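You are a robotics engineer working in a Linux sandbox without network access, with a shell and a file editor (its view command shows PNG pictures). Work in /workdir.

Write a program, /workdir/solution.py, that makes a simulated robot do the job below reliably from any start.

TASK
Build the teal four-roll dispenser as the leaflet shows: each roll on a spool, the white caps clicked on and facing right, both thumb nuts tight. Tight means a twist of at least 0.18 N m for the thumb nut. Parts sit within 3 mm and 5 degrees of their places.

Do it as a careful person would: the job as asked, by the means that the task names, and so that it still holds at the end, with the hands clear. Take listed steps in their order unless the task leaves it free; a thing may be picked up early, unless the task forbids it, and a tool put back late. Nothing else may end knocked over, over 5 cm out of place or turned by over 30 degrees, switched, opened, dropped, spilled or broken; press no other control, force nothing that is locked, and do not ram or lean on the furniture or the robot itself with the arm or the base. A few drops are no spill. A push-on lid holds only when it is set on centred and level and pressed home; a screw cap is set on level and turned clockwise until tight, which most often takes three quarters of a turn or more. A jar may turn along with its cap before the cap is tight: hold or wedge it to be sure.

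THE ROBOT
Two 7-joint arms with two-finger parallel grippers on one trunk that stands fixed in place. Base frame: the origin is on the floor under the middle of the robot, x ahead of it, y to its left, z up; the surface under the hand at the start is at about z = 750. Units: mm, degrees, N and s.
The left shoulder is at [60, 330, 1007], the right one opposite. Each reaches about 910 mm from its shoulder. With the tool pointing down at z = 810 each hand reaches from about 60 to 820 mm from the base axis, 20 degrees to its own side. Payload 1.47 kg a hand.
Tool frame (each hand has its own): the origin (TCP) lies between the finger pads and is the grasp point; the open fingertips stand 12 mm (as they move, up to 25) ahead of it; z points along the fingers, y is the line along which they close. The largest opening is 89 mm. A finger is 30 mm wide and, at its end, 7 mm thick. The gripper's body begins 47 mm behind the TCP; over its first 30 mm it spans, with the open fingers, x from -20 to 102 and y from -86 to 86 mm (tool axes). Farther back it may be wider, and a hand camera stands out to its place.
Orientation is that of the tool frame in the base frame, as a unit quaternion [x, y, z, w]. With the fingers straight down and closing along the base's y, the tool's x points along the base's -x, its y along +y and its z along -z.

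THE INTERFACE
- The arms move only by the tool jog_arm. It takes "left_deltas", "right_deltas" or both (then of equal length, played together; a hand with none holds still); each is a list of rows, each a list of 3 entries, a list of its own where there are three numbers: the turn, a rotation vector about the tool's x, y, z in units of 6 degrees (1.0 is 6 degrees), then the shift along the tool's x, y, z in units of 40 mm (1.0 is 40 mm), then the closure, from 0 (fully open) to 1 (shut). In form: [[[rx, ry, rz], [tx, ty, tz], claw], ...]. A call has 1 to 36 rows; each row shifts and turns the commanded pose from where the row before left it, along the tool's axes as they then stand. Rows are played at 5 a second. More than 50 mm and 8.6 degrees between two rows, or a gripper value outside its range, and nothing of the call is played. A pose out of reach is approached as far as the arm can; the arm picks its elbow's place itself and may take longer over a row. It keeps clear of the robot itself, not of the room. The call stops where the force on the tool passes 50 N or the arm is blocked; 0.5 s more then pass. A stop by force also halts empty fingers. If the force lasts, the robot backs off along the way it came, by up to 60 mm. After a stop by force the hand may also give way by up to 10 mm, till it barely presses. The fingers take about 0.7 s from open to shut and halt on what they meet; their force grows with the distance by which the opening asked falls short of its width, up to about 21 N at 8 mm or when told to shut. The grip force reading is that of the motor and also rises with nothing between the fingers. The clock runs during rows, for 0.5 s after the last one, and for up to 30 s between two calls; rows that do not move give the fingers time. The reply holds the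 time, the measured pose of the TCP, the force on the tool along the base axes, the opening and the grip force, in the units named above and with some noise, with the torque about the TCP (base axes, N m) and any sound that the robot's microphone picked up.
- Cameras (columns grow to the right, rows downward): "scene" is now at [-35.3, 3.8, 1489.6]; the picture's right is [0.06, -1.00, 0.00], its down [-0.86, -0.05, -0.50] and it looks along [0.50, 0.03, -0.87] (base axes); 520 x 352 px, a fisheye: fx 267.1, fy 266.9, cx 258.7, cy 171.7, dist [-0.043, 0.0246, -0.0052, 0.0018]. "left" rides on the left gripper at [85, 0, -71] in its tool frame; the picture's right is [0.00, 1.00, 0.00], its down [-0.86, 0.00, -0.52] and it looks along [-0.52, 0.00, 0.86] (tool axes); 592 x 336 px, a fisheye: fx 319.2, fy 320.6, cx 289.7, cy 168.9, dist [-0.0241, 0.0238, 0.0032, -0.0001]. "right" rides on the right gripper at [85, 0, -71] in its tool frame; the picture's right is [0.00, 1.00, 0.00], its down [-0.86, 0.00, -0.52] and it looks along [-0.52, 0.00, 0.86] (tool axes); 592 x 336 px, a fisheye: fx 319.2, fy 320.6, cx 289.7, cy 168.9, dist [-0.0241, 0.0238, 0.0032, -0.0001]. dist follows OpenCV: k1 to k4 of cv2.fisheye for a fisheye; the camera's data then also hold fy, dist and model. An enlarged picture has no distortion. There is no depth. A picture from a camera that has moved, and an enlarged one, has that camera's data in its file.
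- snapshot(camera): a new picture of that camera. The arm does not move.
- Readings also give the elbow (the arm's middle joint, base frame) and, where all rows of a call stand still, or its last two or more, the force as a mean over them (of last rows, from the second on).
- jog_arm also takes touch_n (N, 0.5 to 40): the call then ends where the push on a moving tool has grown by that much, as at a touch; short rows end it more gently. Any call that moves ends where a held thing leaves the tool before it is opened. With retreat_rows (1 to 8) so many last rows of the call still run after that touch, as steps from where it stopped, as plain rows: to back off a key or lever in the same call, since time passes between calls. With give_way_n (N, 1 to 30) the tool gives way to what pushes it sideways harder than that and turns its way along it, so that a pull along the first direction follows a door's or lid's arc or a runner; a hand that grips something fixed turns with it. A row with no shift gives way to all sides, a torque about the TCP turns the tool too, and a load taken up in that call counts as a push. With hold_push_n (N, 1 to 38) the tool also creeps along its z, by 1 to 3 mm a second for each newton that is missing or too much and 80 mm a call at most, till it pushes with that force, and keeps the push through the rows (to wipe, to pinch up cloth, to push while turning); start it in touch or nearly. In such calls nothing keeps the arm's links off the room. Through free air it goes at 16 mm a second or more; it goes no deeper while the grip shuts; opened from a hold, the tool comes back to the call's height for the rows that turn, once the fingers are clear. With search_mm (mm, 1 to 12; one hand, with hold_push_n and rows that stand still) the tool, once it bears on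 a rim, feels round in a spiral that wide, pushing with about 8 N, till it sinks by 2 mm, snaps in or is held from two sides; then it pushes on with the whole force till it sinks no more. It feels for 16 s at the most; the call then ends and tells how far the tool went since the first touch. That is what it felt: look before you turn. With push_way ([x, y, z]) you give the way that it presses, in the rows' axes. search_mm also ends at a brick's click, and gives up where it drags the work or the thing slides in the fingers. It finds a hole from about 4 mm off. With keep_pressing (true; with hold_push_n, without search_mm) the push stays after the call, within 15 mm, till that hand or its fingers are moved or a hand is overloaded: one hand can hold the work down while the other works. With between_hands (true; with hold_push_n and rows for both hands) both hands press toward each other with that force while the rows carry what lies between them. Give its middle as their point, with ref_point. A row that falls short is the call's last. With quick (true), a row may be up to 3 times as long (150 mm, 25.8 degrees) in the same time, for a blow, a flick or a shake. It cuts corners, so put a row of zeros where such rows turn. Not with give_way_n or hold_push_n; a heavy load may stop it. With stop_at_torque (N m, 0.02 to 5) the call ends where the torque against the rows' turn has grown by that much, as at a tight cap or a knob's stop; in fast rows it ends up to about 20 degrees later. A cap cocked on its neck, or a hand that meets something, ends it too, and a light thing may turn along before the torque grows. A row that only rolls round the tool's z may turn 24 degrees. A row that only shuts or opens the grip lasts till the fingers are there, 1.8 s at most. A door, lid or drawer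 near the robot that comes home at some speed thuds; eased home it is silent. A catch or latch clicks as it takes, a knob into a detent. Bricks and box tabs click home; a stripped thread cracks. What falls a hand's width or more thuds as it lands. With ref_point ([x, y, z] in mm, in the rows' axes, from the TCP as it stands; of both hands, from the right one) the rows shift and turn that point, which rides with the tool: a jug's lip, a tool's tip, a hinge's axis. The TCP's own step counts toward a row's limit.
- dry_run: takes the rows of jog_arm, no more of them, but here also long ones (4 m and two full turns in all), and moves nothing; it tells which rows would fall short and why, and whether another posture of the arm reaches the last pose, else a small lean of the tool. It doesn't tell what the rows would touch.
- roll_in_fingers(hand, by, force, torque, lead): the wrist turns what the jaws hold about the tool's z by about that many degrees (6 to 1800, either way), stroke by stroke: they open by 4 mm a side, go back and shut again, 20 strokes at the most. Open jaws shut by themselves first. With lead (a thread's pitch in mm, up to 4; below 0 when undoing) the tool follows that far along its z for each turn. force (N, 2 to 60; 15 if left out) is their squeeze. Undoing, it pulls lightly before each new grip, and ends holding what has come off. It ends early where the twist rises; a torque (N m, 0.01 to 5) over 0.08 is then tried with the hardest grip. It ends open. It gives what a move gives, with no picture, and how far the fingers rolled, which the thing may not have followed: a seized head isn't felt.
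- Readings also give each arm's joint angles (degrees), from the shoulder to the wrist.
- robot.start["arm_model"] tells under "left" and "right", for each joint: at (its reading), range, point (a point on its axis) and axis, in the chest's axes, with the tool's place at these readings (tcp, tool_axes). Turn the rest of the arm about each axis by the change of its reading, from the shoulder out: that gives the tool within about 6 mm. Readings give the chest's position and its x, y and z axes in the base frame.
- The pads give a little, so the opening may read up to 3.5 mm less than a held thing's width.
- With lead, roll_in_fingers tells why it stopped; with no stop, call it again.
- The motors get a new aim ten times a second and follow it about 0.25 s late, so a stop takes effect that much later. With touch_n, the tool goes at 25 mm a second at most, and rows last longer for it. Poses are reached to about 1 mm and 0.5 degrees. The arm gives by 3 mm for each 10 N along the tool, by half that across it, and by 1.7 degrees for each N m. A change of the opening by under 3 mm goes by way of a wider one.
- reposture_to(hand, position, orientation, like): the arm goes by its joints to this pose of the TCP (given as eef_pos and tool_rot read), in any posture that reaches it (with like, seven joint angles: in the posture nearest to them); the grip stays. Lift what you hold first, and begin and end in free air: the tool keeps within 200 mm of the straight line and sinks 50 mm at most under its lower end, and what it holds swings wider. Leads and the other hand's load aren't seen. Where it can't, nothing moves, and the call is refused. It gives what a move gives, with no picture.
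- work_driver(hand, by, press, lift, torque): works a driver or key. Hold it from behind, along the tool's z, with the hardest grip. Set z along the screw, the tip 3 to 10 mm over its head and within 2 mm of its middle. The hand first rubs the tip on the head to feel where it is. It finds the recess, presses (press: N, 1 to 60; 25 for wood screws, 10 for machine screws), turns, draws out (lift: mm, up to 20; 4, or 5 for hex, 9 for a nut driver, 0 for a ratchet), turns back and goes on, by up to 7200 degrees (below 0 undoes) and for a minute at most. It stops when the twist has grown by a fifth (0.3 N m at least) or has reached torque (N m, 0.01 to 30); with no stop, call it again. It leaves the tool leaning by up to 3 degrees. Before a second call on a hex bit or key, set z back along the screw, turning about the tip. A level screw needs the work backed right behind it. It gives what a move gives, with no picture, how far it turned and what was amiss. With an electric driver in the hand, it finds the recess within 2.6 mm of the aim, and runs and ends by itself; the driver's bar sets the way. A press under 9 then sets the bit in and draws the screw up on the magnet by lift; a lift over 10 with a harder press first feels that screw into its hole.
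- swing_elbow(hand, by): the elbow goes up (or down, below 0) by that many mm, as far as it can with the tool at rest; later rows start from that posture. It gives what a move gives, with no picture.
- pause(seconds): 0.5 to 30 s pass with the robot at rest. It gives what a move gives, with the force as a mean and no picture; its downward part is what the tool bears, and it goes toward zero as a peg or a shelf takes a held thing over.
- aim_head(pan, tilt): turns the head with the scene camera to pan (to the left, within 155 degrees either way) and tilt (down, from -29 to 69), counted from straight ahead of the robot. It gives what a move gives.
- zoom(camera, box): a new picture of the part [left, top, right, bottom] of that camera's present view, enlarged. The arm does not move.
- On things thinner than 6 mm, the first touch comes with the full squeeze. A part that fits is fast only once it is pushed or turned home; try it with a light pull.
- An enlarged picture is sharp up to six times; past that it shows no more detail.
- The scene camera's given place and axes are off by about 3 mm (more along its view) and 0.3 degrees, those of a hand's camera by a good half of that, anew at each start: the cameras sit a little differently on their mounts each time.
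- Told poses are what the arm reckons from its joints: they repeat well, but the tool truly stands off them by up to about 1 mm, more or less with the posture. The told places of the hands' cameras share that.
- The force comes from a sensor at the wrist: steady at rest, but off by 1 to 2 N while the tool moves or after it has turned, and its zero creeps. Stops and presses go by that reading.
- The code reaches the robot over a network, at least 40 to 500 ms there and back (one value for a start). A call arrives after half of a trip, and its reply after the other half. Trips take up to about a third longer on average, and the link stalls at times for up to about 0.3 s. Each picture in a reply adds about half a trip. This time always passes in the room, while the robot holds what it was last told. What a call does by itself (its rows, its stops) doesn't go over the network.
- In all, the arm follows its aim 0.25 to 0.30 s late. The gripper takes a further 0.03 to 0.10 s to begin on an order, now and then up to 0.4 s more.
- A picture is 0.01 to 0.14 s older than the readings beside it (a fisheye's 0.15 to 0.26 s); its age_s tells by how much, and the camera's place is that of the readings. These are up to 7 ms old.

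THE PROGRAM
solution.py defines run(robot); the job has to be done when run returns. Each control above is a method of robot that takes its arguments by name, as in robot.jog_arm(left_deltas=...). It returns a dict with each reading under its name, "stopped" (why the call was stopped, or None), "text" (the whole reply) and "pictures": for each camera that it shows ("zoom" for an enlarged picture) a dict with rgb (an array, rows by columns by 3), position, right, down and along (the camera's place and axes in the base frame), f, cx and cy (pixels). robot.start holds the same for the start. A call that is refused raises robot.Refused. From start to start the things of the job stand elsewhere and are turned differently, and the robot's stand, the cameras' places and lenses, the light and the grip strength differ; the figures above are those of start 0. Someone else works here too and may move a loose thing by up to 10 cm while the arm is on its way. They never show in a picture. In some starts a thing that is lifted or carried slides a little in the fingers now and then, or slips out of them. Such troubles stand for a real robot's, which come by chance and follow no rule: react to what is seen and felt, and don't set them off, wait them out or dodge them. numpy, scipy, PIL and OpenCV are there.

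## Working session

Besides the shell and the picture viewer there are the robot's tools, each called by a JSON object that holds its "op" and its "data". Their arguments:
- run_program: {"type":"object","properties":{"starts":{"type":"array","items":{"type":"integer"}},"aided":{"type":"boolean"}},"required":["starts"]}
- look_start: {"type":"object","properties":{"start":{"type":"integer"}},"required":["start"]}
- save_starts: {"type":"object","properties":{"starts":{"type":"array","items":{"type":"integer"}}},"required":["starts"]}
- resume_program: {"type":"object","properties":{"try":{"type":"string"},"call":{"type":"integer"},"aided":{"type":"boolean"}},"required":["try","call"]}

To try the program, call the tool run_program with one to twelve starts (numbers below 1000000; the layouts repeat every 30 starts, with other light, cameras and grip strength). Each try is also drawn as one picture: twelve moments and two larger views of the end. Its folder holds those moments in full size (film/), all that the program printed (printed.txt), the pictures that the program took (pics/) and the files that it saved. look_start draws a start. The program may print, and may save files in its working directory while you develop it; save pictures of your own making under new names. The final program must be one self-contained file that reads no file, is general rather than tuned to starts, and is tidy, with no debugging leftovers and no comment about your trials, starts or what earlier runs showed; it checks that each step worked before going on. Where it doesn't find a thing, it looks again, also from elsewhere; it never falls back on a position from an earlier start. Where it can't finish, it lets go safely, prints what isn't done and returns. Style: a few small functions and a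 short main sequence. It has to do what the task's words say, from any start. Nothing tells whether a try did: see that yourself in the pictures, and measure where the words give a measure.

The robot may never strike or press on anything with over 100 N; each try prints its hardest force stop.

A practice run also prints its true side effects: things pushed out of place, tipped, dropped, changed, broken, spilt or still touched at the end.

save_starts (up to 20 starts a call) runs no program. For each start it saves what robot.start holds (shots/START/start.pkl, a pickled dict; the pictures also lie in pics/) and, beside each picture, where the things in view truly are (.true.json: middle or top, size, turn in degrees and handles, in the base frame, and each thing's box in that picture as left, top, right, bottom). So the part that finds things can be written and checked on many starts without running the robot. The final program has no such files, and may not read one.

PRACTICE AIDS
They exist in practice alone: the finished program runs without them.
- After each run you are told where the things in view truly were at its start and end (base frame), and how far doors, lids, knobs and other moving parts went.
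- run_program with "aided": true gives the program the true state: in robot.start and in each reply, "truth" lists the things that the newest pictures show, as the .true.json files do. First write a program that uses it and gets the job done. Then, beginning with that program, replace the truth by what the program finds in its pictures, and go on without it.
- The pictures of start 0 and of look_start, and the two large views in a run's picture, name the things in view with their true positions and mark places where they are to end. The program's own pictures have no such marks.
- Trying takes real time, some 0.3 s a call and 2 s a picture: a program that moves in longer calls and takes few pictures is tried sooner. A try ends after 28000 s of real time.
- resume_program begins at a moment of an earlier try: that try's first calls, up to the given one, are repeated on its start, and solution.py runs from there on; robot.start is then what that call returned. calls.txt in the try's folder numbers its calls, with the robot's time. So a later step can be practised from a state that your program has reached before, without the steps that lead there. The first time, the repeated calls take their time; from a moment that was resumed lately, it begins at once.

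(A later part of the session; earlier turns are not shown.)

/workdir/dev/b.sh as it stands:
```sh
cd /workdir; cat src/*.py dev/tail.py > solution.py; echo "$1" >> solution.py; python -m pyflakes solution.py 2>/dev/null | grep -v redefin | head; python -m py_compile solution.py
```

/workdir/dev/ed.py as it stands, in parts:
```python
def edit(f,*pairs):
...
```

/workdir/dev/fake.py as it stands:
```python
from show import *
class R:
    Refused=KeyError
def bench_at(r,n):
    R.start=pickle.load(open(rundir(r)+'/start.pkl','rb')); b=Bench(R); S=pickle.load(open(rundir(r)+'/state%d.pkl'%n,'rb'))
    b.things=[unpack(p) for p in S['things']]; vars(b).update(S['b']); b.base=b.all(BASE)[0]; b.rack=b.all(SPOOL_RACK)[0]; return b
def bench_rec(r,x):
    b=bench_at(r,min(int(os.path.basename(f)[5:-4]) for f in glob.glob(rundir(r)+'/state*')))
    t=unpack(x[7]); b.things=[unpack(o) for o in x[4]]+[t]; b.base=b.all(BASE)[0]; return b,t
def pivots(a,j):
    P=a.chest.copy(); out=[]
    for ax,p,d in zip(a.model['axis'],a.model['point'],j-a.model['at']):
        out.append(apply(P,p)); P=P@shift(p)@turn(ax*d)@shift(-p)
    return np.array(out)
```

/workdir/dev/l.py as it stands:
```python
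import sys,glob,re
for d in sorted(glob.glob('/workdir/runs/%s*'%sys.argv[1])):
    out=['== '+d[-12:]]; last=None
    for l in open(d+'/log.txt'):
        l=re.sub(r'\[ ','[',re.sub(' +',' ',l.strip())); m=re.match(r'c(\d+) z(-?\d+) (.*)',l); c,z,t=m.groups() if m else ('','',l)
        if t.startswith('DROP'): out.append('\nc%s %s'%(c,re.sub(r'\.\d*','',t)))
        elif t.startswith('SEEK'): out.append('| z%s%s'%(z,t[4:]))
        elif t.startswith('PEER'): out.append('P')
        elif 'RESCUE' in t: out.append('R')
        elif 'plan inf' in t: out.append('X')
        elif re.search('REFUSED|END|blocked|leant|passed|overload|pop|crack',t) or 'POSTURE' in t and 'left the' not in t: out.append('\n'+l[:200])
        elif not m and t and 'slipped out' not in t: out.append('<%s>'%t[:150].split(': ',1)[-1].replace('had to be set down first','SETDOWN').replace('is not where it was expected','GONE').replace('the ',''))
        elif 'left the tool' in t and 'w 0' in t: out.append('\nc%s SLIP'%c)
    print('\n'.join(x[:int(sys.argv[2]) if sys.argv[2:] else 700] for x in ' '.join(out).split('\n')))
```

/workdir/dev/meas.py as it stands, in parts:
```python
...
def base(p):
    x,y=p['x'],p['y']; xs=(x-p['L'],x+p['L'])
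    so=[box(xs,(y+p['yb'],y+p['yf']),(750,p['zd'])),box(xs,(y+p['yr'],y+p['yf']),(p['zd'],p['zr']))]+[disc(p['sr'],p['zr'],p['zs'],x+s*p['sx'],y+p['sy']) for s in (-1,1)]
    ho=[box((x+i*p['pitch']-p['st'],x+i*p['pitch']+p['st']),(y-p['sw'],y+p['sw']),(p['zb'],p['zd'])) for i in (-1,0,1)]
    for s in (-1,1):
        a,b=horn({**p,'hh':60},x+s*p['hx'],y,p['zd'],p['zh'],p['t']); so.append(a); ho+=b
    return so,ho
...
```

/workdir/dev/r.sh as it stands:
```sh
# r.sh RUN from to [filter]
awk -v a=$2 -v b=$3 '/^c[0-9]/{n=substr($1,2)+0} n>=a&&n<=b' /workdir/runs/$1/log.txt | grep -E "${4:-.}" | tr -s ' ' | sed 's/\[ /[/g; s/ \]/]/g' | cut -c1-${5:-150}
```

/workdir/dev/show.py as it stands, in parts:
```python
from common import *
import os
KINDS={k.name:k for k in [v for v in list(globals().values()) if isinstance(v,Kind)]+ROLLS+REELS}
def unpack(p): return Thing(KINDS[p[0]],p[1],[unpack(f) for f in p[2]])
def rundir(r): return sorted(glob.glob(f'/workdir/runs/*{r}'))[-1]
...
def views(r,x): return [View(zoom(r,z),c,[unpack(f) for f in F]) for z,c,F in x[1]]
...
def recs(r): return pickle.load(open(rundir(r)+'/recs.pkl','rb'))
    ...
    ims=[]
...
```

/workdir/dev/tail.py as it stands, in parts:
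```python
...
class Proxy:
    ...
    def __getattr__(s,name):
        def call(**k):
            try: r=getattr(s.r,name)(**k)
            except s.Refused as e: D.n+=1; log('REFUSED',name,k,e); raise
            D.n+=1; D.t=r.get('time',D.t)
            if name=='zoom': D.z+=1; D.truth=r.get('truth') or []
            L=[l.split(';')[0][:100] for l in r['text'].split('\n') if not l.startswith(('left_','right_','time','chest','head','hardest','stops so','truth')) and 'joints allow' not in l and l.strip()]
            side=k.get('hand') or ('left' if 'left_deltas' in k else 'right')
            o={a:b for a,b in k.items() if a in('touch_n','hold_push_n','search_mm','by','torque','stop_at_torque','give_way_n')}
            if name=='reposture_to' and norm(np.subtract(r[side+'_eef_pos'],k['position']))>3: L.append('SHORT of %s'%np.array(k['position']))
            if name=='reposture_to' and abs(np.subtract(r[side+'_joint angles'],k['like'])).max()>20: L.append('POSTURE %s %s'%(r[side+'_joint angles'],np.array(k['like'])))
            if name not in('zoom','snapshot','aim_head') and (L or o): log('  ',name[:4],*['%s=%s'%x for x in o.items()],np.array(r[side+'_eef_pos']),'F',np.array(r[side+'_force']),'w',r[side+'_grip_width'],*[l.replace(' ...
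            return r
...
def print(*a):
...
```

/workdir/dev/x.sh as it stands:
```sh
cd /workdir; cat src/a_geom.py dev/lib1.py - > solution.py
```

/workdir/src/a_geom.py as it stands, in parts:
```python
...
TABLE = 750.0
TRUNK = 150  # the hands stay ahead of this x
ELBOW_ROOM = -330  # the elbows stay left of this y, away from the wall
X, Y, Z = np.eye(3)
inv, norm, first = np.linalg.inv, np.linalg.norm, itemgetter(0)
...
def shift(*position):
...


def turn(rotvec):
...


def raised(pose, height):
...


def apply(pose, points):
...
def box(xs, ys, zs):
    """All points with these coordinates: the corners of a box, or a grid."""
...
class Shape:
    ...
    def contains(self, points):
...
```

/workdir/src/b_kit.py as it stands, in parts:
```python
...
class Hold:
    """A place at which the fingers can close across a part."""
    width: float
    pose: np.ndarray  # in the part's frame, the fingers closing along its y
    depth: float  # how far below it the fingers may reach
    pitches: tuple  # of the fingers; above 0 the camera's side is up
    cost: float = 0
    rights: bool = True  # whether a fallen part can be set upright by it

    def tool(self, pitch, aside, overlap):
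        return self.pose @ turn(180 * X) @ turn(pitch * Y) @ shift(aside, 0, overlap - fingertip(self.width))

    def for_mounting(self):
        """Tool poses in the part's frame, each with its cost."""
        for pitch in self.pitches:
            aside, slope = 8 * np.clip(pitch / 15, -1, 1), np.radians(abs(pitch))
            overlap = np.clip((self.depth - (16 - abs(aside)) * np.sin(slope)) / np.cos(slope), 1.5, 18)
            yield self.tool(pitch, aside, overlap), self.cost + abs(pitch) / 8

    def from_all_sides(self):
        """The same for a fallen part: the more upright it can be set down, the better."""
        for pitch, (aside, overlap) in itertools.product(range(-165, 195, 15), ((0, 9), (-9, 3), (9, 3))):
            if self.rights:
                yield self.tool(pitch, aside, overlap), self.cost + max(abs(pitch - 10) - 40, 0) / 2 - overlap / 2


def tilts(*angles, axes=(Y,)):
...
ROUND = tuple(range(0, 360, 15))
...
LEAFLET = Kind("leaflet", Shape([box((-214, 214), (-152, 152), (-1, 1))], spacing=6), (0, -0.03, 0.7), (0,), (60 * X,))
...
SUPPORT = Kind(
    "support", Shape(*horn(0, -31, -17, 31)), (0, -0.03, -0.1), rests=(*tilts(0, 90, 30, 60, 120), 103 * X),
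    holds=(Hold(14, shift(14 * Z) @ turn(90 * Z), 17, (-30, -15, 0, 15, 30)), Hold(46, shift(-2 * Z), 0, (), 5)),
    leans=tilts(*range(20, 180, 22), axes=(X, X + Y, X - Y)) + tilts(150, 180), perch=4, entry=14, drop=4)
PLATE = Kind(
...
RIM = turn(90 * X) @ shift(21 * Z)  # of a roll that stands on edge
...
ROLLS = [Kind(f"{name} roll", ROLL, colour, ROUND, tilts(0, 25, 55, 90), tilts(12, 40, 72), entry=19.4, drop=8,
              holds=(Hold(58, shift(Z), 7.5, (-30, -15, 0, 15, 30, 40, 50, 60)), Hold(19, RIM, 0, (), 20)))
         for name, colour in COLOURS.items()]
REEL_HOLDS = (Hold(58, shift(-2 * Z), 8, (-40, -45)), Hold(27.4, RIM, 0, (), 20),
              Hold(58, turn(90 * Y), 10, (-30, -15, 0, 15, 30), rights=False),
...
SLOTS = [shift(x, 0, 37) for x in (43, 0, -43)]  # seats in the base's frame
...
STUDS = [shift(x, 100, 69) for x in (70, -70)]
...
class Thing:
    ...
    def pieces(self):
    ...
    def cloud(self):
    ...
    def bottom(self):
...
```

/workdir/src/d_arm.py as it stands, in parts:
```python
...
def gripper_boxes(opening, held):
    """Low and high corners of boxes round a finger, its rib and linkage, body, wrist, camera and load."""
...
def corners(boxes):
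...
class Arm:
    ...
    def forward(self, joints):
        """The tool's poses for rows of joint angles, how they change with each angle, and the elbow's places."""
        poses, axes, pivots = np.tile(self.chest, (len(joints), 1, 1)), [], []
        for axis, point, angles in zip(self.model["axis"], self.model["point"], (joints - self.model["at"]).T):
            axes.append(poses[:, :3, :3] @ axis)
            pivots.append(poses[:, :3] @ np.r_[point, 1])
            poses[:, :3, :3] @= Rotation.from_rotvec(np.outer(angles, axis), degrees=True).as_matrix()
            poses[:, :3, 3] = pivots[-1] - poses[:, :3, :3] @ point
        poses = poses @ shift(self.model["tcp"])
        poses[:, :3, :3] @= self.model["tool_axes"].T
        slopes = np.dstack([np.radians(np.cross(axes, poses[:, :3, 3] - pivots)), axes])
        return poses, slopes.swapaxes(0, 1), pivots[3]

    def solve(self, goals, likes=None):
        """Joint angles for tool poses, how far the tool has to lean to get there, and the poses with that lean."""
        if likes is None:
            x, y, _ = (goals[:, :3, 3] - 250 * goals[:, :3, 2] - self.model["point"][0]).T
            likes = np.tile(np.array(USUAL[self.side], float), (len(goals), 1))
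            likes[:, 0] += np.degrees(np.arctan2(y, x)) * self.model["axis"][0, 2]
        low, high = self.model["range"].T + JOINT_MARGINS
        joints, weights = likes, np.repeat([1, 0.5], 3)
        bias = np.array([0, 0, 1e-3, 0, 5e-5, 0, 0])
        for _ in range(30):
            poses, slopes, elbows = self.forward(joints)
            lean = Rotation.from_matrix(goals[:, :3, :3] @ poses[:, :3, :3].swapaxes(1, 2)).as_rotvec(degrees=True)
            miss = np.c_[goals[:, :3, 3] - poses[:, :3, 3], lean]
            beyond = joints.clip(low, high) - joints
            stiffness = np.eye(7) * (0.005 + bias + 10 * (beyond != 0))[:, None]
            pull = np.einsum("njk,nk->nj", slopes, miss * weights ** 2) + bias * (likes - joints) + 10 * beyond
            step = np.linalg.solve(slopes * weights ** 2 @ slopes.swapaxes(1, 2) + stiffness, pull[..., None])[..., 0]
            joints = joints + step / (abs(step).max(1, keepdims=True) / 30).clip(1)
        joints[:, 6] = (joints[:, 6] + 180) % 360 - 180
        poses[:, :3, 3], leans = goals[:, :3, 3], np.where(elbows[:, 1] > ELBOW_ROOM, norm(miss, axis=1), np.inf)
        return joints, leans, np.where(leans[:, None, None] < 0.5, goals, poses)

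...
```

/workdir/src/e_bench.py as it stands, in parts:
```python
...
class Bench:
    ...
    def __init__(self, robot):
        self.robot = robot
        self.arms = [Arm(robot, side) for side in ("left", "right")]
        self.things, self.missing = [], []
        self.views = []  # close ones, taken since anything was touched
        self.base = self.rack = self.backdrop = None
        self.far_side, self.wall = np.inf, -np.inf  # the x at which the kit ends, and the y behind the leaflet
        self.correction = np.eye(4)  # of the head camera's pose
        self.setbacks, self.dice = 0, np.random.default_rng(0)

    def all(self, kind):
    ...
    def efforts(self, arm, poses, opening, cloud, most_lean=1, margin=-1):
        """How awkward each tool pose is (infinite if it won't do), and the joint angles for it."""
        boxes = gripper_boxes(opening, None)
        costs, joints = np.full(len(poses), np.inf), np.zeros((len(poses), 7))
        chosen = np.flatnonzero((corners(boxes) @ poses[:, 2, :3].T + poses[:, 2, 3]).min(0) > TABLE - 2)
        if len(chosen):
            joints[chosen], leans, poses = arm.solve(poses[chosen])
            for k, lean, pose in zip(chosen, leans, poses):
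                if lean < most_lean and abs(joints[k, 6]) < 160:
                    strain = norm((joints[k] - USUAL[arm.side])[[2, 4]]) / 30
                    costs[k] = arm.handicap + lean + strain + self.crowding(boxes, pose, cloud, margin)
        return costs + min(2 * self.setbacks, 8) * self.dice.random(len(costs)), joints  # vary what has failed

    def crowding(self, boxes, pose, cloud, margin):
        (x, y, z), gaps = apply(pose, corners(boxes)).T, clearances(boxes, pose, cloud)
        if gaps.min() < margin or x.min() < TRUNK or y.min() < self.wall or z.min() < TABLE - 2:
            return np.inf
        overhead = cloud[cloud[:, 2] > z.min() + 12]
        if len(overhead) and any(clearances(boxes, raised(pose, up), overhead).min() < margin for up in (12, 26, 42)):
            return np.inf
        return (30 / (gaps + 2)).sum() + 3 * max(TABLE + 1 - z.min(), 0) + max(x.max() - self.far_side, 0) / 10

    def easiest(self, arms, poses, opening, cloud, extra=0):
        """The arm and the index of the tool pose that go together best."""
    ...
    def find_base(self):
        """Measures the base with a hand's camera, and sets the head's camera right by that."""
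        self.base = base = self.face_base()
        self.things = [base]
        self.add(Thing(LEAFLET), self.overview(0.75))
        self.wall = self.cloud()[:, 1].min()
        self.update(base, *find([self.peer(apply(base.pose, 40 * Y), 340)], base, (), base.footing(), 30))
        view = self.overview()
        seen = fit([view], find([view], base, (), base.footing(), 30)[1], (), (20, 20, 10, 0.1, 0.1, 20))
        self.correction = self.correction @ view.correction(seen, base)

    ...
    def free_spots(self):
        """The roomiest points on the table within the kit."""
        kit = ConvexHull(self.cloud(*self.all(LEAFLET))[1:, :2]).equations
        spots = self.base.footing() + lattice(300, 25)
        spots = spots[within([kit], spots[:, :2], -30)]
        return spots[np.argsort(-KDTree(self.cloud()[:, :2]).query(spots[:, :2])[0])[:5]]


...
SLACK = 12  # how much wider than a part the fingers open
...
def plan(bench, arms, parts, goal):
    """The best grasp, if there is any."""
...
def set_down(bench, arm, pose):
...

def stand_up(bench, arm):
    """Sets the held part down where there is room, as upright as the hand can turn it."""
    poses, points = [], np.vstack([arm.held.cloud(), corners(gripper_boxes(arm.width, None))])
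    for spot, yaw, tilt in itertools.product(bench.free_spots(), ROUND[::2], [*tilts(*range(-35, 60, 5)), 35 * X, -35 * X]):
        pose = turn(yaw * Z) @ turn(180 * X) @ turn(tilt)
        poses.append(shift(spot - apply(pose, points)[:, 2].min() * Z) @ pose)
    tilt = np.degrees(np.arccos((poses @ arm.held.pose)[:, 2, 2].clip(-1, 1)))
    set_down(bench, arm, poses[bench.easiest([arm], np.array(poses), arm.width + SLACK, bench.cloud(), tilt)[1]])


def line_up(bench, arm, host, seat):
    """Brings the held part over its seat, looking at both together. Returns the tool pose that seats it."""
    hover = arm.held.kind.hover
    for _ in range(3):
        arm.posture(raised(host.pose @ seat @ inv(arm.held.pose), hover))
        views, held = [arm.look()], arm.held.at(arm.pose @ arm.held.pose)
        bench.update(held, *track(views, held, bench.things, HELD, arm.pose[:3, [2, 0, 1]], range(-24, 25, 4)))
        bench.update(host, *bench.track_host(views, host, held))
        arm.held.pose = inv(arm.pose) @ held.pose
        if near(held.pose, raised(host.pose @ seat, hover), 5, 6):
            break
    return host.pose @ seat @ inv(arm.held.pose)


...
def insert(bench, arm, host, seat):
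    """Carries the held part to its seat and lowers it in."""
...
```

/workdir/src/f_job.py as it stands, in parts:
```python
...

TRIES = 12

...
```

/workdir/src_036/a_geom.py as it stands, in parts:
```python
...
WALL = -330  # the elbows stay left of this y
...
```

```bash
cd /workdir && python dev/show.py 039_start16 44 45 039_start1 69 73 86 100; sh dev/r.sh 039_start1 440 840 "plan|jog_|SEEK" 130 | head -60
```

```text
c461 z59 SEEK support 0.70 [803 38 756] t91 
c461 z59 plan inf
c469 z61 plan inf
c469 z61 plan 16.4 left blue roll [794.4 -19.9 780.4] z [0.3 -0.4 -0.9] cam [0.5 -0.7 0.5] w 58 RESCUE
c475 z62 plan 17.8 left blue roll [800.2 -19.2 781.] z [0.3 -0.4 -0.9] cam [0.5 -0.7 0.5] w 58 RESCUE
c477 z62 jog_ touch_n=8 [800.3 -18.6 780.6] F [0.4 -0.1 0.2] w 69.6
c486 z62 jog_ touch_n=4 [385.4 -59.9 782.3] F [0.2 -0.1 0.4] w 58.0
c507 z65 SEEK blue roll 0.88 [387 -60 759] t1 
c507 z65 plan 56.5 left support [798.9 38.7 778.2] z [0.5 -0.1 -0.9] cam [0.9 -0.1 0.5] w 46 RESCUE
c514 z66 plan 53.4 left support [798.6 38.7 778.1] z [0.5 -0.1 -0.9] cam [0.9 -0.1 0.5] w 46 RESCUE
c516 z66 jog_ touch_n=8 [798.5 38.5 777.2] F [0. -0.1 0.2] w 58.0
c525 z66 jog_ touch_n=4 [735.6 65.8 788.] F [-0.1 -0.3 -0.4] w 47.3
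c545 z69 SEEK support 0.66 [740 60 758] t88 
c545 z69 plan 37.2 left support [736.7 71.5 777.6] z [0.1 -0. -1.] cam [0.1 -1. 0.] w 46 RESCUE
c550 z70 plan 38.9 left support [736.8 71.3 777.5] z [-0. -0.1 -1.] cam [0.1 -1. 0.1] w 46 RESCUE
c552 z70 jog_ touch_n=8 [736.9 71.5 777.9] F [-0.1 -0.2 -0.1] w 57.7
c560 z70 jog_ touch_n=4 [735.5 65.2 782.1] F [-0.2 0.1 1.6] w 49.9
c579 z73 SEEK support 0.67 [739 37 768] t75 
c579 z73 plan 35.2 right support [743. 30.8 788.] z [-0.1 0.7 -0.7] cam [0.2 0.7 0.7] w 46 RESCUE
c595 z74 plan 54.5 right support [742. 25.8 785.3] z [-0. 0.9 -0.5] cam [0.2 0.5 0.8] w 46 RESCUE
c606 z76 plan 53.0 right support [743.3 31.4 789.4] z [-0.1 0.7 -0.7] cam [0.2 0.7 0.7] w 46 RESCUE
c622 z77 plan 72.2 right support [742.2 26.3 786.8] z [-0. 0.9 -0.5] cam [0.2 0.5 0.8] w 46 RESCUE
c631 z79 plan 70.6 right support [743.6 30.6 788.9] z [-0.1 0.7 -0.7] cam [0.2 0.7 0.7] w 46 RESCUE
c646 z80 plan 76.0 left support [744.7 51.5 786.5] z [-0.2 -0.8 -0.5] cam [0.1 -0.5 0.8] w 46 RESCUE
c656 z82 plan 78.9 left support [744.5 52.1 787.6] z [-0.2 -0.9 -0.5] cam [0.2 -0.5 0.9] w 46 RESCUE
c664 z83 plan 83.5 left support [743.9 52.4 787.6] z [-0.2 -0.9 -0.5] cam [0.2 -0.5 0.8] w 46 RESCUE
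c666 z83 jog_ touch_n=8 [744.2 53.8 788.2] F [-0.4 0. 0.] w 58.0
c673 z83 jog_ touch_n=4 [735.4 65.4 791.5] F [0.5 0. -0.6] w 48.4 row 7: touch
c692 z86 SEEK support 0.71 [737 61 756] t90 
c692 z86 plan 35.0 left support [736.1 71.6 776.5] z [0. -0. -1.] cam [0. -1. 0.] w 46 RESCUE
c699 z87 plan 32.9 left support [735.5 71.7 776.5] z [0. -0. -1.] cam [0. -1. 0.] w 46 RESCUE
c701 z87 jog_ touch_n=8 [735.8 71.3 777.7] F [-0.1 -0.2 0.1] w 57.7
c709 z87 jog_ touch_n=4 [735.5 65.1 782.3] F [0. 0. -0.2] w 49.9
c730 z90 SEEK support 0.66 [744 39 757] t89 
c730 z90 plan inf
c740 z92 plan inf
c740 z92 plan 4.2 left orange roll [700.5 9.4 772.3] z [-0. -0. -1.] cam [0.9 0.5 -0.] w 58 RESCUE
c746 z93 plan 4.0 left orange roll [699.3 6.2 772.4] z [-0. -0. -1.] cam [0.8 0.6 -0.] w 58 RESCUE
c748 z93 jog_ touch_n=8 [699.5 5.8 772.6] F [0. -0.1 0.2] w 69.9
c754 z93 jog_ touch_n=4 [685.2 -10.2 773.1] F [0. 0.2 -0.5] w 57.7
c775 z96 SEEK orange roll 0.82 [687 -11 759] t0 
c775 z96 plan 42.0 left support [742.1 49.6 777.3] z [0. 0. -1.] cam [0.1 -1. -0.] w 46 RESCUE
c781 z97 plan 38.3 left support [741.3 49.8 776.6] z [0. -0. -1.] cam [0.1 -1. 0.] w 46 RESCUE
c783 z97 jog_ touch_n=8 [741.6 49.6 777.6] F [0. -0.1 0.1] w 57.7
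c791 z97 jog_ touch_n=4 [735.1 64.9 783.5] F [-0.4 -0.7 1.7] w 50.5
c812 z100 SEEK support 0.69 [736 43 757] t90 
c812 z100 plan 35.7 left support [736.1 53.6 777.] z [0. 0. -1.] cam [-0.1 -1. -0.] w 46 RESCUE
c817 z101 plan 37.3 left support [735.3 54.6 776.5] z [0. -0. -1.] cam [-0.1 -1. 0.] w 46 RESCUE
c819 z101 jog_ touch_n=8 [734.9 54.3 776.3] F [0. 0. 0.3] w 58.0
c827 z101 jog_ touch_n=4 [735.9 39.6 783.] F [0. 0.2 -0.2] w 50.5
```

View /workdir/pics/m.png

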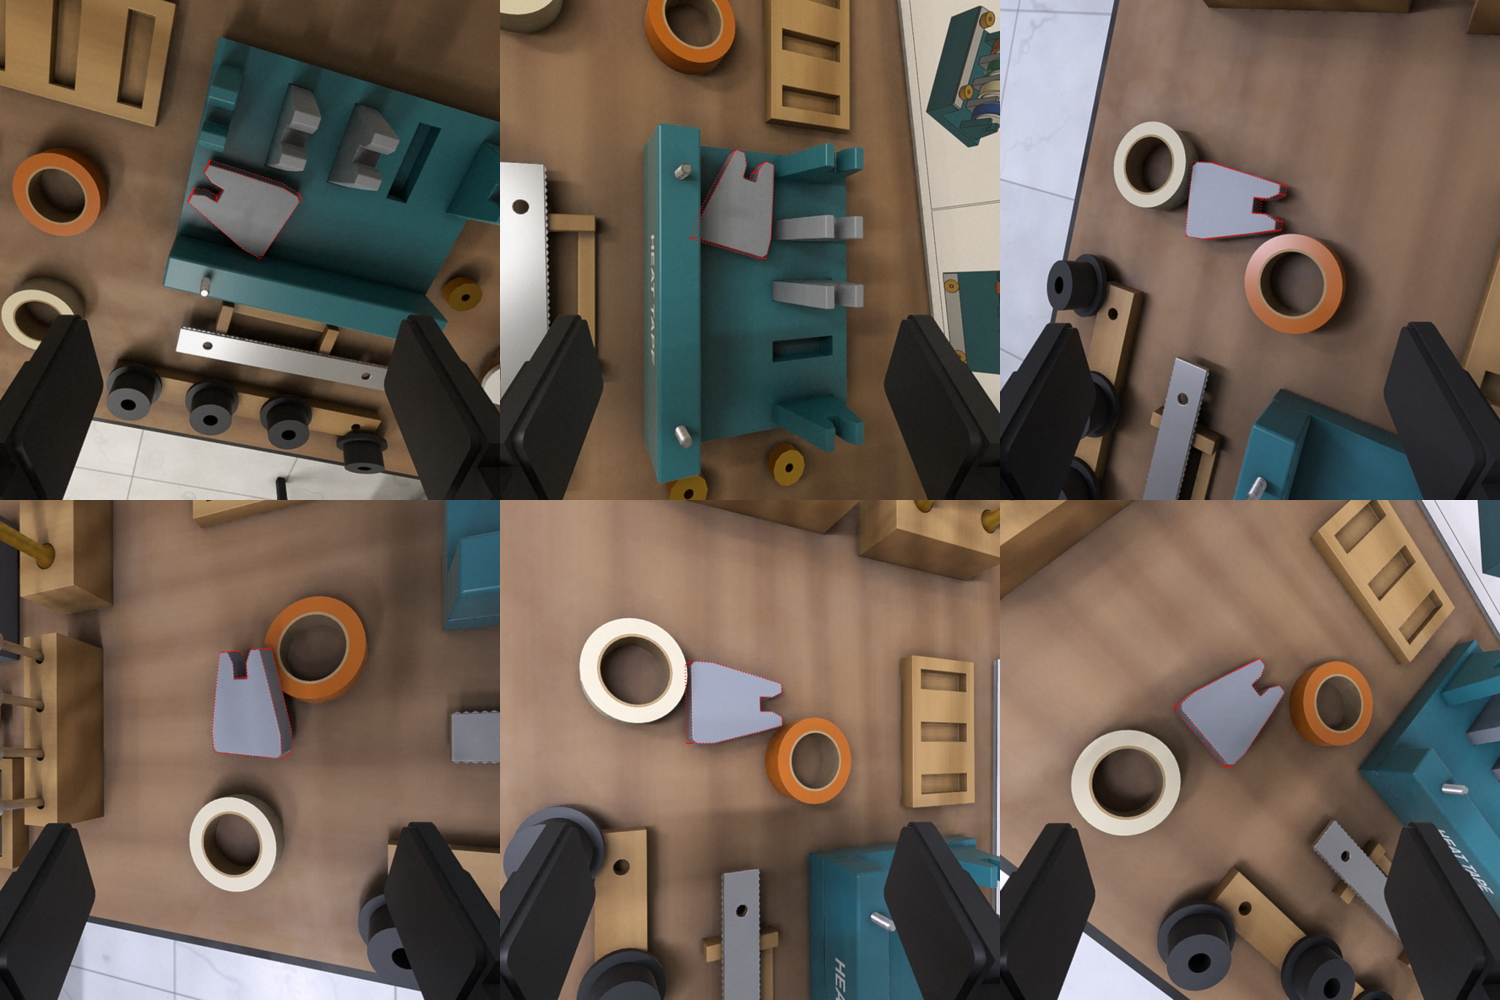

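```bash
cd /workdir && cat > /tmp/t.py <<'E'
import sys; sys.path.insert(0,'/workdir/dev')
from fake import *
r='039_start1'; x=[x for x in recs(r) if x[0]==73][-1]; b,t=bench_rec(r,x); a=b.arms[1]
g=plan(b,[a],[t],b.base.pose@SLOTS[2]); print(g.pose[:3],g.cost)
for h in (0,55,90,200):
    j=a.solve(raised(g.pose,h)[None])[0][0]; print(h,j.round(),pivots(a,j)[[2,3,5,6]].round().tolist())
L=b.all(LEAFLET)[0]; print(apply(L.pose,box((-214,214),(-152,152),0)))
E
python /tmp/t.py; ls runs/039_start1/film; sed -n '589p;616p;640p' runs/039_start1/calls.txt
```

```text
[[  0.21   0.97  -0.09 743.  ]
 [  0.69  -0.08   0.72  30.77]
 [  0.69  -0.21  -0.69 787.96]] 32.95821116285681
0 [ 14.  74.   8.  42.  44.  60. -84.] [[333.0, -262.0, 1090.0], [345.0, -251.0, 1040.0], [671.0, -144.0, 964.0], [745.0, -78.0, 891.0]]
55 [ 16.  69.   3.  42.  48.  65. -82.] [[323.0, -256.0, 1114.0], [340.0, -249.0, 1065.0], [673.0, -147.0, 1017.0], [746.0, -78.0, 946.0]]
90 [ 16.  66.   2.  42.  48.  67. -80.] [[317.0, -258.0, 1127.0], [337.0, -250.0, 1080.0], [672.0, -149.0, 1049.0], [746.0, -79.0, 980.0]]
200 [ 12.  57.  12.  42.  38.  68. -71.] [[302.0, -279.0, 1165.0], [327.0, -263.0, 1121.0], [661.0, -158.0, 1144.0], [739.0, -81.0, 1088.0]]
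[[ 800.08 -210.69  750.12]
 [ 792.64 -362.26 1013.54]
 [ 372.63 -189.13  750.44]
 [ 365.18 -340.7  1013.86]]
00_0s.png
01_40s.png
02_104s.png
03_161s.png
04_223s.png
05_326s.png
06_561s.png
07_813s.png
08_1058s.png
09_1237s.png
10_1446s.png
11_1681s.png
589 1223.8 s reposture_to
616 1267.3 s reposture_to
640 1306.7 s reposture_to
```

```bash
cd /workdir && cat > /tmp/e6.py <<'E'
import sys; sys.path.insert(0,'/workdir/dev')
from ed import edit
edit('src/a_geom.py','ELBOW_ROOM = -330  # the elbows stay left of this y, away from the wall','WALL = -460  # and left of this y')
edit('src/d_arm.py',
"how they change with each angle, and the elbow's places.","how they change with each angle, and the joints' places.",
'return poses, slopes.swapaxes(0, 1), pivots[3]\n','''return poses, slopes.swapaxes(0, 1), pivots

    def elbow_room(self, joints, cloud):
        """How far the forearm keeps from the wall and from tall things, for rows of joint angles."""
        pivots, tall = self.forward(joints)[2], cloud[cloud[:, 2] > TABLE + 200]
        forearms = np.linspace(pivots[3], pivots[5], 5)
        return np.minimum(KDTree(tall).query(forearms)[0], forearms[..., 1] - WALL).min(0)
''',
'poses, slopes, elbows = self.forward(joints)','poses, slopes, _ = self.forward(joints)',
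'np.where(elbows[:, 1] > ELBOW_ROOM, norm(miss, axis=1), np.inf)','norm(miss, axis=1)')
edit('src/b_kit.py',
'''    holds=(Hold(14, shift(14 * Z) @ turn(90 * Z), 17, (-30, -15, 0, 15, 30)), Hold(46, shift(-2 * Z), 0, (), 5)),
''','''    holds=(Hold(14, shift(14 * Z) @ turn(90 * Z), 17, (-30, -15, 0, 15, 30)), Hold(46, shift(-2 * Z), cost=5),
           Hold(36, shift(22 * Z), cost=25), Hold(62, turn(90 * X), cost=25),
           *(Hold(70, turn(angle * X) @ shift(4 * Z), cost=35) for angle in (122, -122))),
''',
'''    depth: float  # how far below it the fingers may reach
    pitches: tuple  # of the fingers; above 0 the camera's side is up''','''    depth: float = 0  # how far below it the fingers may reach
    pitches: tuple = ()  # of the fingers, for mounting the part; above 0 the camera's side is up''',
'Hold(19, RIM, 0, (), 20)','Hold(19, RIM, cost=20)','Hold(27.4, RIM, 0, (), 20)','Hold(27.4, RIM, cost=20)')
edit('src/e_bench.py',
'        self.far_side, self.wall = np.inf, -np.inf  # the x at which the kit ends, and the y behind the leaflet\n','        self.far_side = np.inf  # the x at which the kit ends\n',
'        self.wall = self.cloud()[:, 1].min()\n','',
'y.min() < self.wall','y.min() < WALL + 20',
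'''            for k, lean, pose in zip(chosen, leans, poses):
                if lean < most_lean and abs(joints[k, 6]) < 160:''','''            for k, lean, pose, room in zip(chosen, leans, poses, arm.elbow_room(joints[chosen], cloud)):
                if lean < most_lean and abs(joints[k, 6]) < 160 and room > 130:''',
'[0])[:5]]','[0])[:10]]',
('def stand_up(','def line_up('),
'''def righting_efforts(bench, lying):
    """How awkward it is to grip a support from its top, for poses in which it lies flat."""
    poses = np.array([shift(*pose[:2, 3], TABLE + 30) @ turn(np.degrees(np.arctan2(*pose[1::-1, 2])) * Z)
                      for pose in lying]) @ turn(225 * Y)
    return np.min([bench.efforts(arm, poses, 60, bench.cloud())[0] for arm in bench.arms], axis=0).clip(0, 200)


def stand_up(bench, arm):
    """Sets the held part down where there is room, as upright as the hand can turn it."""
    points = np.vstack([arm.held.cloud(), corners(gripper_boxes(arm.width, None))])
    leans = (*tilts(*range(-35, 60, 5)), 35 * X, -35 * X)
    poses = [turn(yaw * Z) @ turn(180 * X) @ turn(lean) @ shift(-arm.held.place) for yaw in ROUND[::2] for lean in leans]
    poses = [raised(pose, -apply(pose, points)[:, 2].min()) for pose in poses]
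    poses = np.vstack([shift(spot) @ poses for spot in bench.free_spots()])
    parts = poses @ arm.held.pose
    costs = tilt = np.degrees(np.arccos(parts[:, 2, 2].clip(-1, 1)))
    if arm.held.kind is SUPPORT:  # rather than let it topple, lay it ready for a better grasp
        costs, flat = np.where(tilt < 11, 3 * tilt, 300 + abs(tilt - 90)), abs(tilt - 90) < 12
        costs[flat] = 80 + righting_efforts(bench, parts[flat]) if flat.any() else 0
    set_down(bench, arm, poses[bench.easiest([arm], poses, arm.width + SLACK, bench.cloud(), costs)[1]])


''')
edit('src/f_job.py','TRIES = 12','TRIES = 20')
E
python /tmp/e6.py; cat > dev/mc.py <<'E'
# mc.py KIND N : random fallen poses on the base and the table; is there a grasp?
from fake import *
r='039_start16'; x=[x for x in recs(r) if x[0]==45][-1]; b,t=bench_rec(r,x); b.things.remove(t); rng=np.random.default_rng(int(sys.argv[3])); K=KINDS[sys.argv[1]]
for n in range(int(sys.argv[2])):
    while 1:
        p=Thing(K,turn(rng.uniform(0,360)*Z)@turn(eval(sys.argv[4])))
        p.pose=shift(apply(b.base.pose,rng.uniform((-90,25,20.3),(90,90,20.3)))-p.bottom()*Z)@p.pose
        if not any(k.shape.contains(apply(inv(q),p.cloud())).any() for k,q in b.base.pieces()): break
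    b.things.append(p); t0=time.time(); g=plan(b,b.arms,[p],b.base.pose@(SLOTS[2] if K is SUPPORT else STUDS[0])); b.things.remove(p)
    print((p.place-b.base.place).round(),p.pose[:3,2].round(1),g and ('%.0f'%g.cost,g.arm.side,g.width,g.pose[:3,2].round(1).tolist(),g.mounts),'%.0fs'%(time.time()-t0))
E
python dev/mc.py support 12 0 "90*Y" & python dev/mc.py "thumb nut" 12 0 "rng.choice([0,180,90,41])*Y" > /tmp/o2; wait; cat /tmp/o2
```

```text
[-41.  28.  27.] [-0.7 -0.8  0. ] ('57', 'left', 46, [-0.0, 0.0, -1.0], False) 10s
[-54.  31.  27.] [-0.8  0.6  0. ] ('62', 'right', 46, [0.0, 0.0, -1.0], False) 9s
[82. 58. 27.] [-0.9  0.4  0. ] ('59', 'left', 62, [-0.0, -0.0, -1.0], False) 7s
[42. 65. 27.] [1.  0.3 0. ] ('58', 'left', 62, [0.0, 0.0, -1.0], False) 8s
[-34.  43.  27.] [ 0.2 -1.   0. ] ('36', 'left', 46, [-0.0, -0.0, -1.0], False) 7s
[-46.  34.  27.] [ 0.6 -0.8  0. ] ('67', 'left', 62, [0.0, -0.0, -1.0], False) 8s
[51. 57. 27.] [ 1. -0.  0.] ('52', 'left', 62, [0.0, 0.3, -1.0], False) 8s
[-73.  50.  27.] [-0.9 -0.4  0. ] ('56', 'left', 62, [0.1, -0.2, -1.0], False) 8s
[-40.  37.  27.] [-0.1 -1.   0. ] ('40', 'left', 46, [-0.0, -0.0, -1.0], False) 8s
[-31.  36.  27.] [-0.3 -0.9  0. ] ('50', 'left', 46, [-0.0, -0.0, -1.0], False) 8s
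[-71.  54.  27.] [ 1.  -0.2  0. ] ('53', 'left', 62, [0.0, 0.3, -1.0], False) 9s
[-27.  59.  27.] [0.9 0.5 0. ] ('61', 'left', 70, [0.0, 0.3, -1.0], False) 7s
[19. 72. 25.] [ 0. -0. -1.] ('77', 'left', 24.5, [0.0, 0.0, -1.0], False) 2s
[21. 50. 25.] [-0. -0. -1.] ('74', 'left', 24.5, [-0.0, 0.3, -1.0], False) 2s
[27. 70. 25.] [ 0. -0. -1.] ('77', 'left', 24.5, [0.0, 0.0, -1.0], False) 2s
[40. 59. 33.] [0.7 0.8 0. ] ('33', 'left', 24.5, [-0.2, -0.2, -1.0], False) 2s
[78. 48. 33.] [-1.   0.1  0. ] ('43', 'left', 24.5, [-0.0, 0.0, -1.0], False) 2s
[17. 47. 32.] [-0.3  0.6  0.8] ('29', 'left', 24.5, [0.2, 0.0, -1.0], True) 0s
[22. 30. 25.] [ 0. -0. -1.] ('86', 'left', 24.5, [0.0, 0.0, -1.0], False) 2s
[-9. 77. 33.] [-0.5  0.9  0. ] None 2s
[-17.  38.  30.] [0. 0. 1.] ('20', 'left', 24.5, [-0.0, -0.0, -1.0], True) 1s
[31. 38. 32.] [-0.6 -0.3  0.8] ('29', 'left', 24.5, [0.6, 0.1, -0.8], False) 2s
[-71.  66.  25.] [-0.  0. -1.] ('77', 'left', 24.5, [0.0, 0.3, -1.0], False) 2s
[-0. 53. 25.] [-0.  0. -1.] ('73', 'left', 24.5, [-0.0, 0.3, -1.0], False) 2s
```

```bash
cd /workdir && sed -i "s/abs(np.subtract(r\[side+'_joint angles'\],k\['like'\])).max()>20/abs(np.subtract(r[side+'_joint angles'],k['like'])).max()>35/" dev/tail.py && sh dev/b.sh "FAST=True; STOP=7; DROPS=('support','plate','nut'); PDROP=1"
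```

```text
(no output)
```

{"op": "run_program", "data": {"starts": [26,1], "aided": true}}

```text
start 26: the program ran to its end; ended at 1842 s after 984 calls; force stops 0; side effects: none; picture: runs/040_start26/film.png
truly, at the start (base frame, mm): reel support middle [762.0, -222.0, 785.0], turned 180.0 degrees; reel support middle [720.0, -222.0, 785.0], turned 180.0 degrees; reel support middle [678.0, -222.0, 785.0], turned 180.0 degrees; tape spool middle [652.0, 79.0, 765.0], turned 87.0 degrees; orange tape roll middle [700.0, -47.0, 759.0], turned -34.0 degrees; tape spool middle [570.0, 33.0, 771.0], turned 180.0 degrees; green tape roll middle [330.0, 44.0, 759.0], turned -171.0 degrees; tape spool middle [500.0, 33.0, 771.0], turned 180.0 degrees; cream tape roll middle [742.0, 51.0, 759.0], turned -19.0 degrees; tape spool middle [430.0, 33.0, 771.0], turned 180.0 degrees; blue tape roll middle [795.0, -115.0, 759.0], turned -8.0 degrees; tear plate middle [536.0, -36.0, 764.0], turned -175.0 degrees; spool cap middle [323.0, -57.0, 765.0], turned 180.0 degrees; spool cap middle [323.0, -127.0, 765.0], turned 180.0 degrees; spool cap middle [323.0, -197.0, 765.0], turned 180.0 degrees; spool cap middle [323.0, -267.0, 765.0], turned 180.0 degrees
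truly, at the end (base frame, mm): reel support middle [428.0, -246.0, 787.0], turned -160.0 degrees; reel support middle [468.0, -232.0, 787.0], turned 20.0 degrees; reel support middle [508.0, -217.0, 787.0], turned -160.0 degrees; tape spool middle [652.0, 79.0, 765.0], turned 87.0 degrees; orange tape roll middle [700.0, -47.0, 759.0], turned -34.0 degrees; tape spool middle [570.0, 33.0, 771.0], turned 180.0 degrees; green tape roll middle [330.0, 44.0, 759.0], turned -171.0 degrees; tape spool middle [500.0, 33.0, 771.0], turned 180.0 degrees; cream tape roll middle [742.0, 51.0, 759.0], turned -19.0 degrees; tape spool middle [430.0, 33.0, 771.0], turned 180.0 degrees; blue tape roll middle [795.0, -115.0, 759.0], turned -8.0 degrees; tear plate middle [434.0, -138.0, 807.0], turned 19.0 degrees; spool cap middle [323.0, -57.0, 765.0], turned 180.0 degrees; spool cap middle [323.0, -127.0, 765.0], turned 180.0 degrees; spool cap middle [322.0, -197.0, 765.0], turned 176.0 degrees; spool cap middle [323.0, -267.0, 765.0], turned 180.0 degrees

start 1: the program ran to its end; ended at 1218 s after 609 calls; force stops 0; side effects: none; picture: runs/040_start1/film.png
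truly, at the start (base frame, mm): reel support middle [762.0, -122.0, 785.0], turned 180.0 degrees; reel support middle [720.0, -122.0, 785.0], turned 180.0 degrees; reel support middle [678.0, -122.0, 785.0], turned 180.0 degrees; tape spool middle [652.0, 167.0, 765.0], turned 106.0 degrees; orange tape roll middle [700.0, 11.0, 759.0], turned 154.0 degrees; tape spool middle [570.0, 133.0, 771.0], turned -180.0 degrees; green tape roll middle [356.0, 124.0, 759.0], turned -179.0 degrees; tape spool middle [500.0, 133.0, 771.0], turned -180.0 degrees; cream tape roll middle [750.0, 125.0, 759.0], turned 14.0 degrees; tape spool middle [430.0, 133.0, 771.0], turned -180.0 degrees; blue tape roll middle [795.0, -20.0, 759.0], turned 55.0 degrees; tear plate middle [535.0, 61.0, 764.0], turned 180.0 degrees; spool cap middle [323.0, 43.0, 765.0], turned -180.0 degrees; spool cap middle [323.0, -27.0, 765.0], turned 180.0 degrees; spool cap middle [323.0, -97.0, 765.0], turned 180.0 degrees; spool cap middle [323.0, -167.0, 765.0], turned -180.0 degrees
truly, at the end (base frame, mm): reel support middle [491.0, -109.0, 787.0], turned 180.0 degrees; reel support middle [578.0, -109.0, 787.0], turned 0.0 degrees; reel support middle [535.0, -109.0, 787.0], turned 180.0 degrees; tape spool middle [652.0, 167.0, 765.0], turned 106.0 degrees; orange tape roll middle [700.0, 11.0, 759.0], turned 154.0 degrees; tape spool middle [570.0, 133.0, 771.0], turned -180.0 degrees; green tape roll middle [356.0, 124.0, 759.0], turned -179.0 degrees; tape spool middle [500.0, 133.0, 771.0], turned -180.0 degrees; cream tape roll middle [752.0, 129.0, 759.0], turned 14.0 degrees; tape spool middle [430.0, 133.0, 771.0], turned -180.0 degrees; blue tape roll middle [796.0, -19.0, 759.0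], turned 56.0 degrees; tear plate middle [534.0, -9.0, 807.0], turned 180.0 degrees; spool cap middle [323.0, 43.0, 765.0], turned -180.0 degrees; spool cap middle [323.0, -27.0, 765.0], turned 180.0 degrees; spool cap middle [323.0, -97.0, 765.0], turned 180.0 degrees; spool cap middle [323.0, -167.0, 765.0], turned -180.0 degrees
```

```bash
cd /workdir; python dev/l.py 040 1000
```

```text
== s/040_start1 
c45 DROP support [702 -115 870] | z11 support 0.69 [701 -118 793] t1 R R <support SETDOWN> | z15 support 0.68 [390 -12 780] t1 
c149 DROP support [668 -119 868] | z23 support 0.69 [714 -126 770] t90 R R <support SETDOWN> | z27 support 0.64 [684 68 756] t91 R R <support SETDOWN> | z31 support 0.73 [762 42 782] t0 R R R 
c302 DROP support [751 -106 821] | z42 support 0.62 [749 -73 765] t73 R R <support SETDOWN> | z46 support 0.72 [742 66 758] t90 R R <support SETDOWN> | z50 support 0.72 [761 62 781] t0 
c446 DROP tear plate [534 59 833] | z58 tear plate 0.78 [536 57 763] t6 
c501 DROP thumb nut [493 -73 843] | z66 thumb nut 0.86 [495 -74 780] t1 
c564 DROP thumb nut [410 37 844] | z75 thumb nut 0.80 [412 36 759] t1 <The dispenser is built.> 
c609 z79 END t=1218 cpu=382
== /040_start26 
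c43 DROP support [720 -221 867] | z11 support 0.41 [703 -233 785] t118 ERR [0.8 2.4 10.5] t85 MISSING support | z13 support 0.74 [703 -236 775] t86 support 0.65 [667 -223 786] t27 R R <support SETDOWN> | z17 support 0.80 [385 -36 782] t0 | z23 support 0.76 [695 -231 769] t90 R R 
c177 DROP support [512 -206 881] | z27 support 0.83 [512 -209 778] t91 R R <support SETDOWN> | z31 support 0.77 [387 -188 757] t90 R R <support SETDOWN> | z35 support 0.78 [711 -132 782] t0 
c326 DROP support [762 -222 830] | z44 support 0.67 [753 -222 786] t22 <fingers met something on their way down> | z48 support 0.72 [753 -222 784] t22 <fingers met something on their way down> | z52 support 0.75 [754 -222 785] t12 <fingers met something on their way down> | z57 support 0.68 [758 -223 785] t11 
c516 DROP tear plate [536 -47 848] | z68 tear plate 0.84 [537 -51 764] t7 X X X <there is no way to grip it> X R R R <tear plate SETDOWN> | z78 tear plate 0.87 [386 -59 768] t11 
c638 DROP thumb nut [567 -125 848] | z86 thumb nut 0.71 [568 -157 775] t179 R R <thumb nut SETDOWN> | z90 thumb nut 0.33 [429 -39 751] t177 MISSING thumb nut | z92 thumb nut 0.35 [429 -37 756] t159 MISSING thumb nut P | z95 thumb nut 0.25 [703 -51 782] t3 MISSING thumb nut P | z98 thumb nut 0.83 [470 -291 756] t5 | z105 thumb nut 0.75 [606 -110 826] t0 
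c783 SLIP | z109 thumb nut 0.83 [531 -118 825] t8 | z111 base 0.61 [479 -227 751] t0 <it tipped over in fingers> 
c837 SLIP | z115 thumb nut 0.86 [505 -121 824] t3 | z117 base 0.46 [466 -235 750] t1 
c885 SLIP | z124 thumb nut 0.59 [430 -34 761] t90 R R <thumb nut SETDOWN> | z128 thumb nut 0.92 [641 -135 760] t1 <The dispenser is built.> 
c984 z132 END t=1842 cpu=647
```

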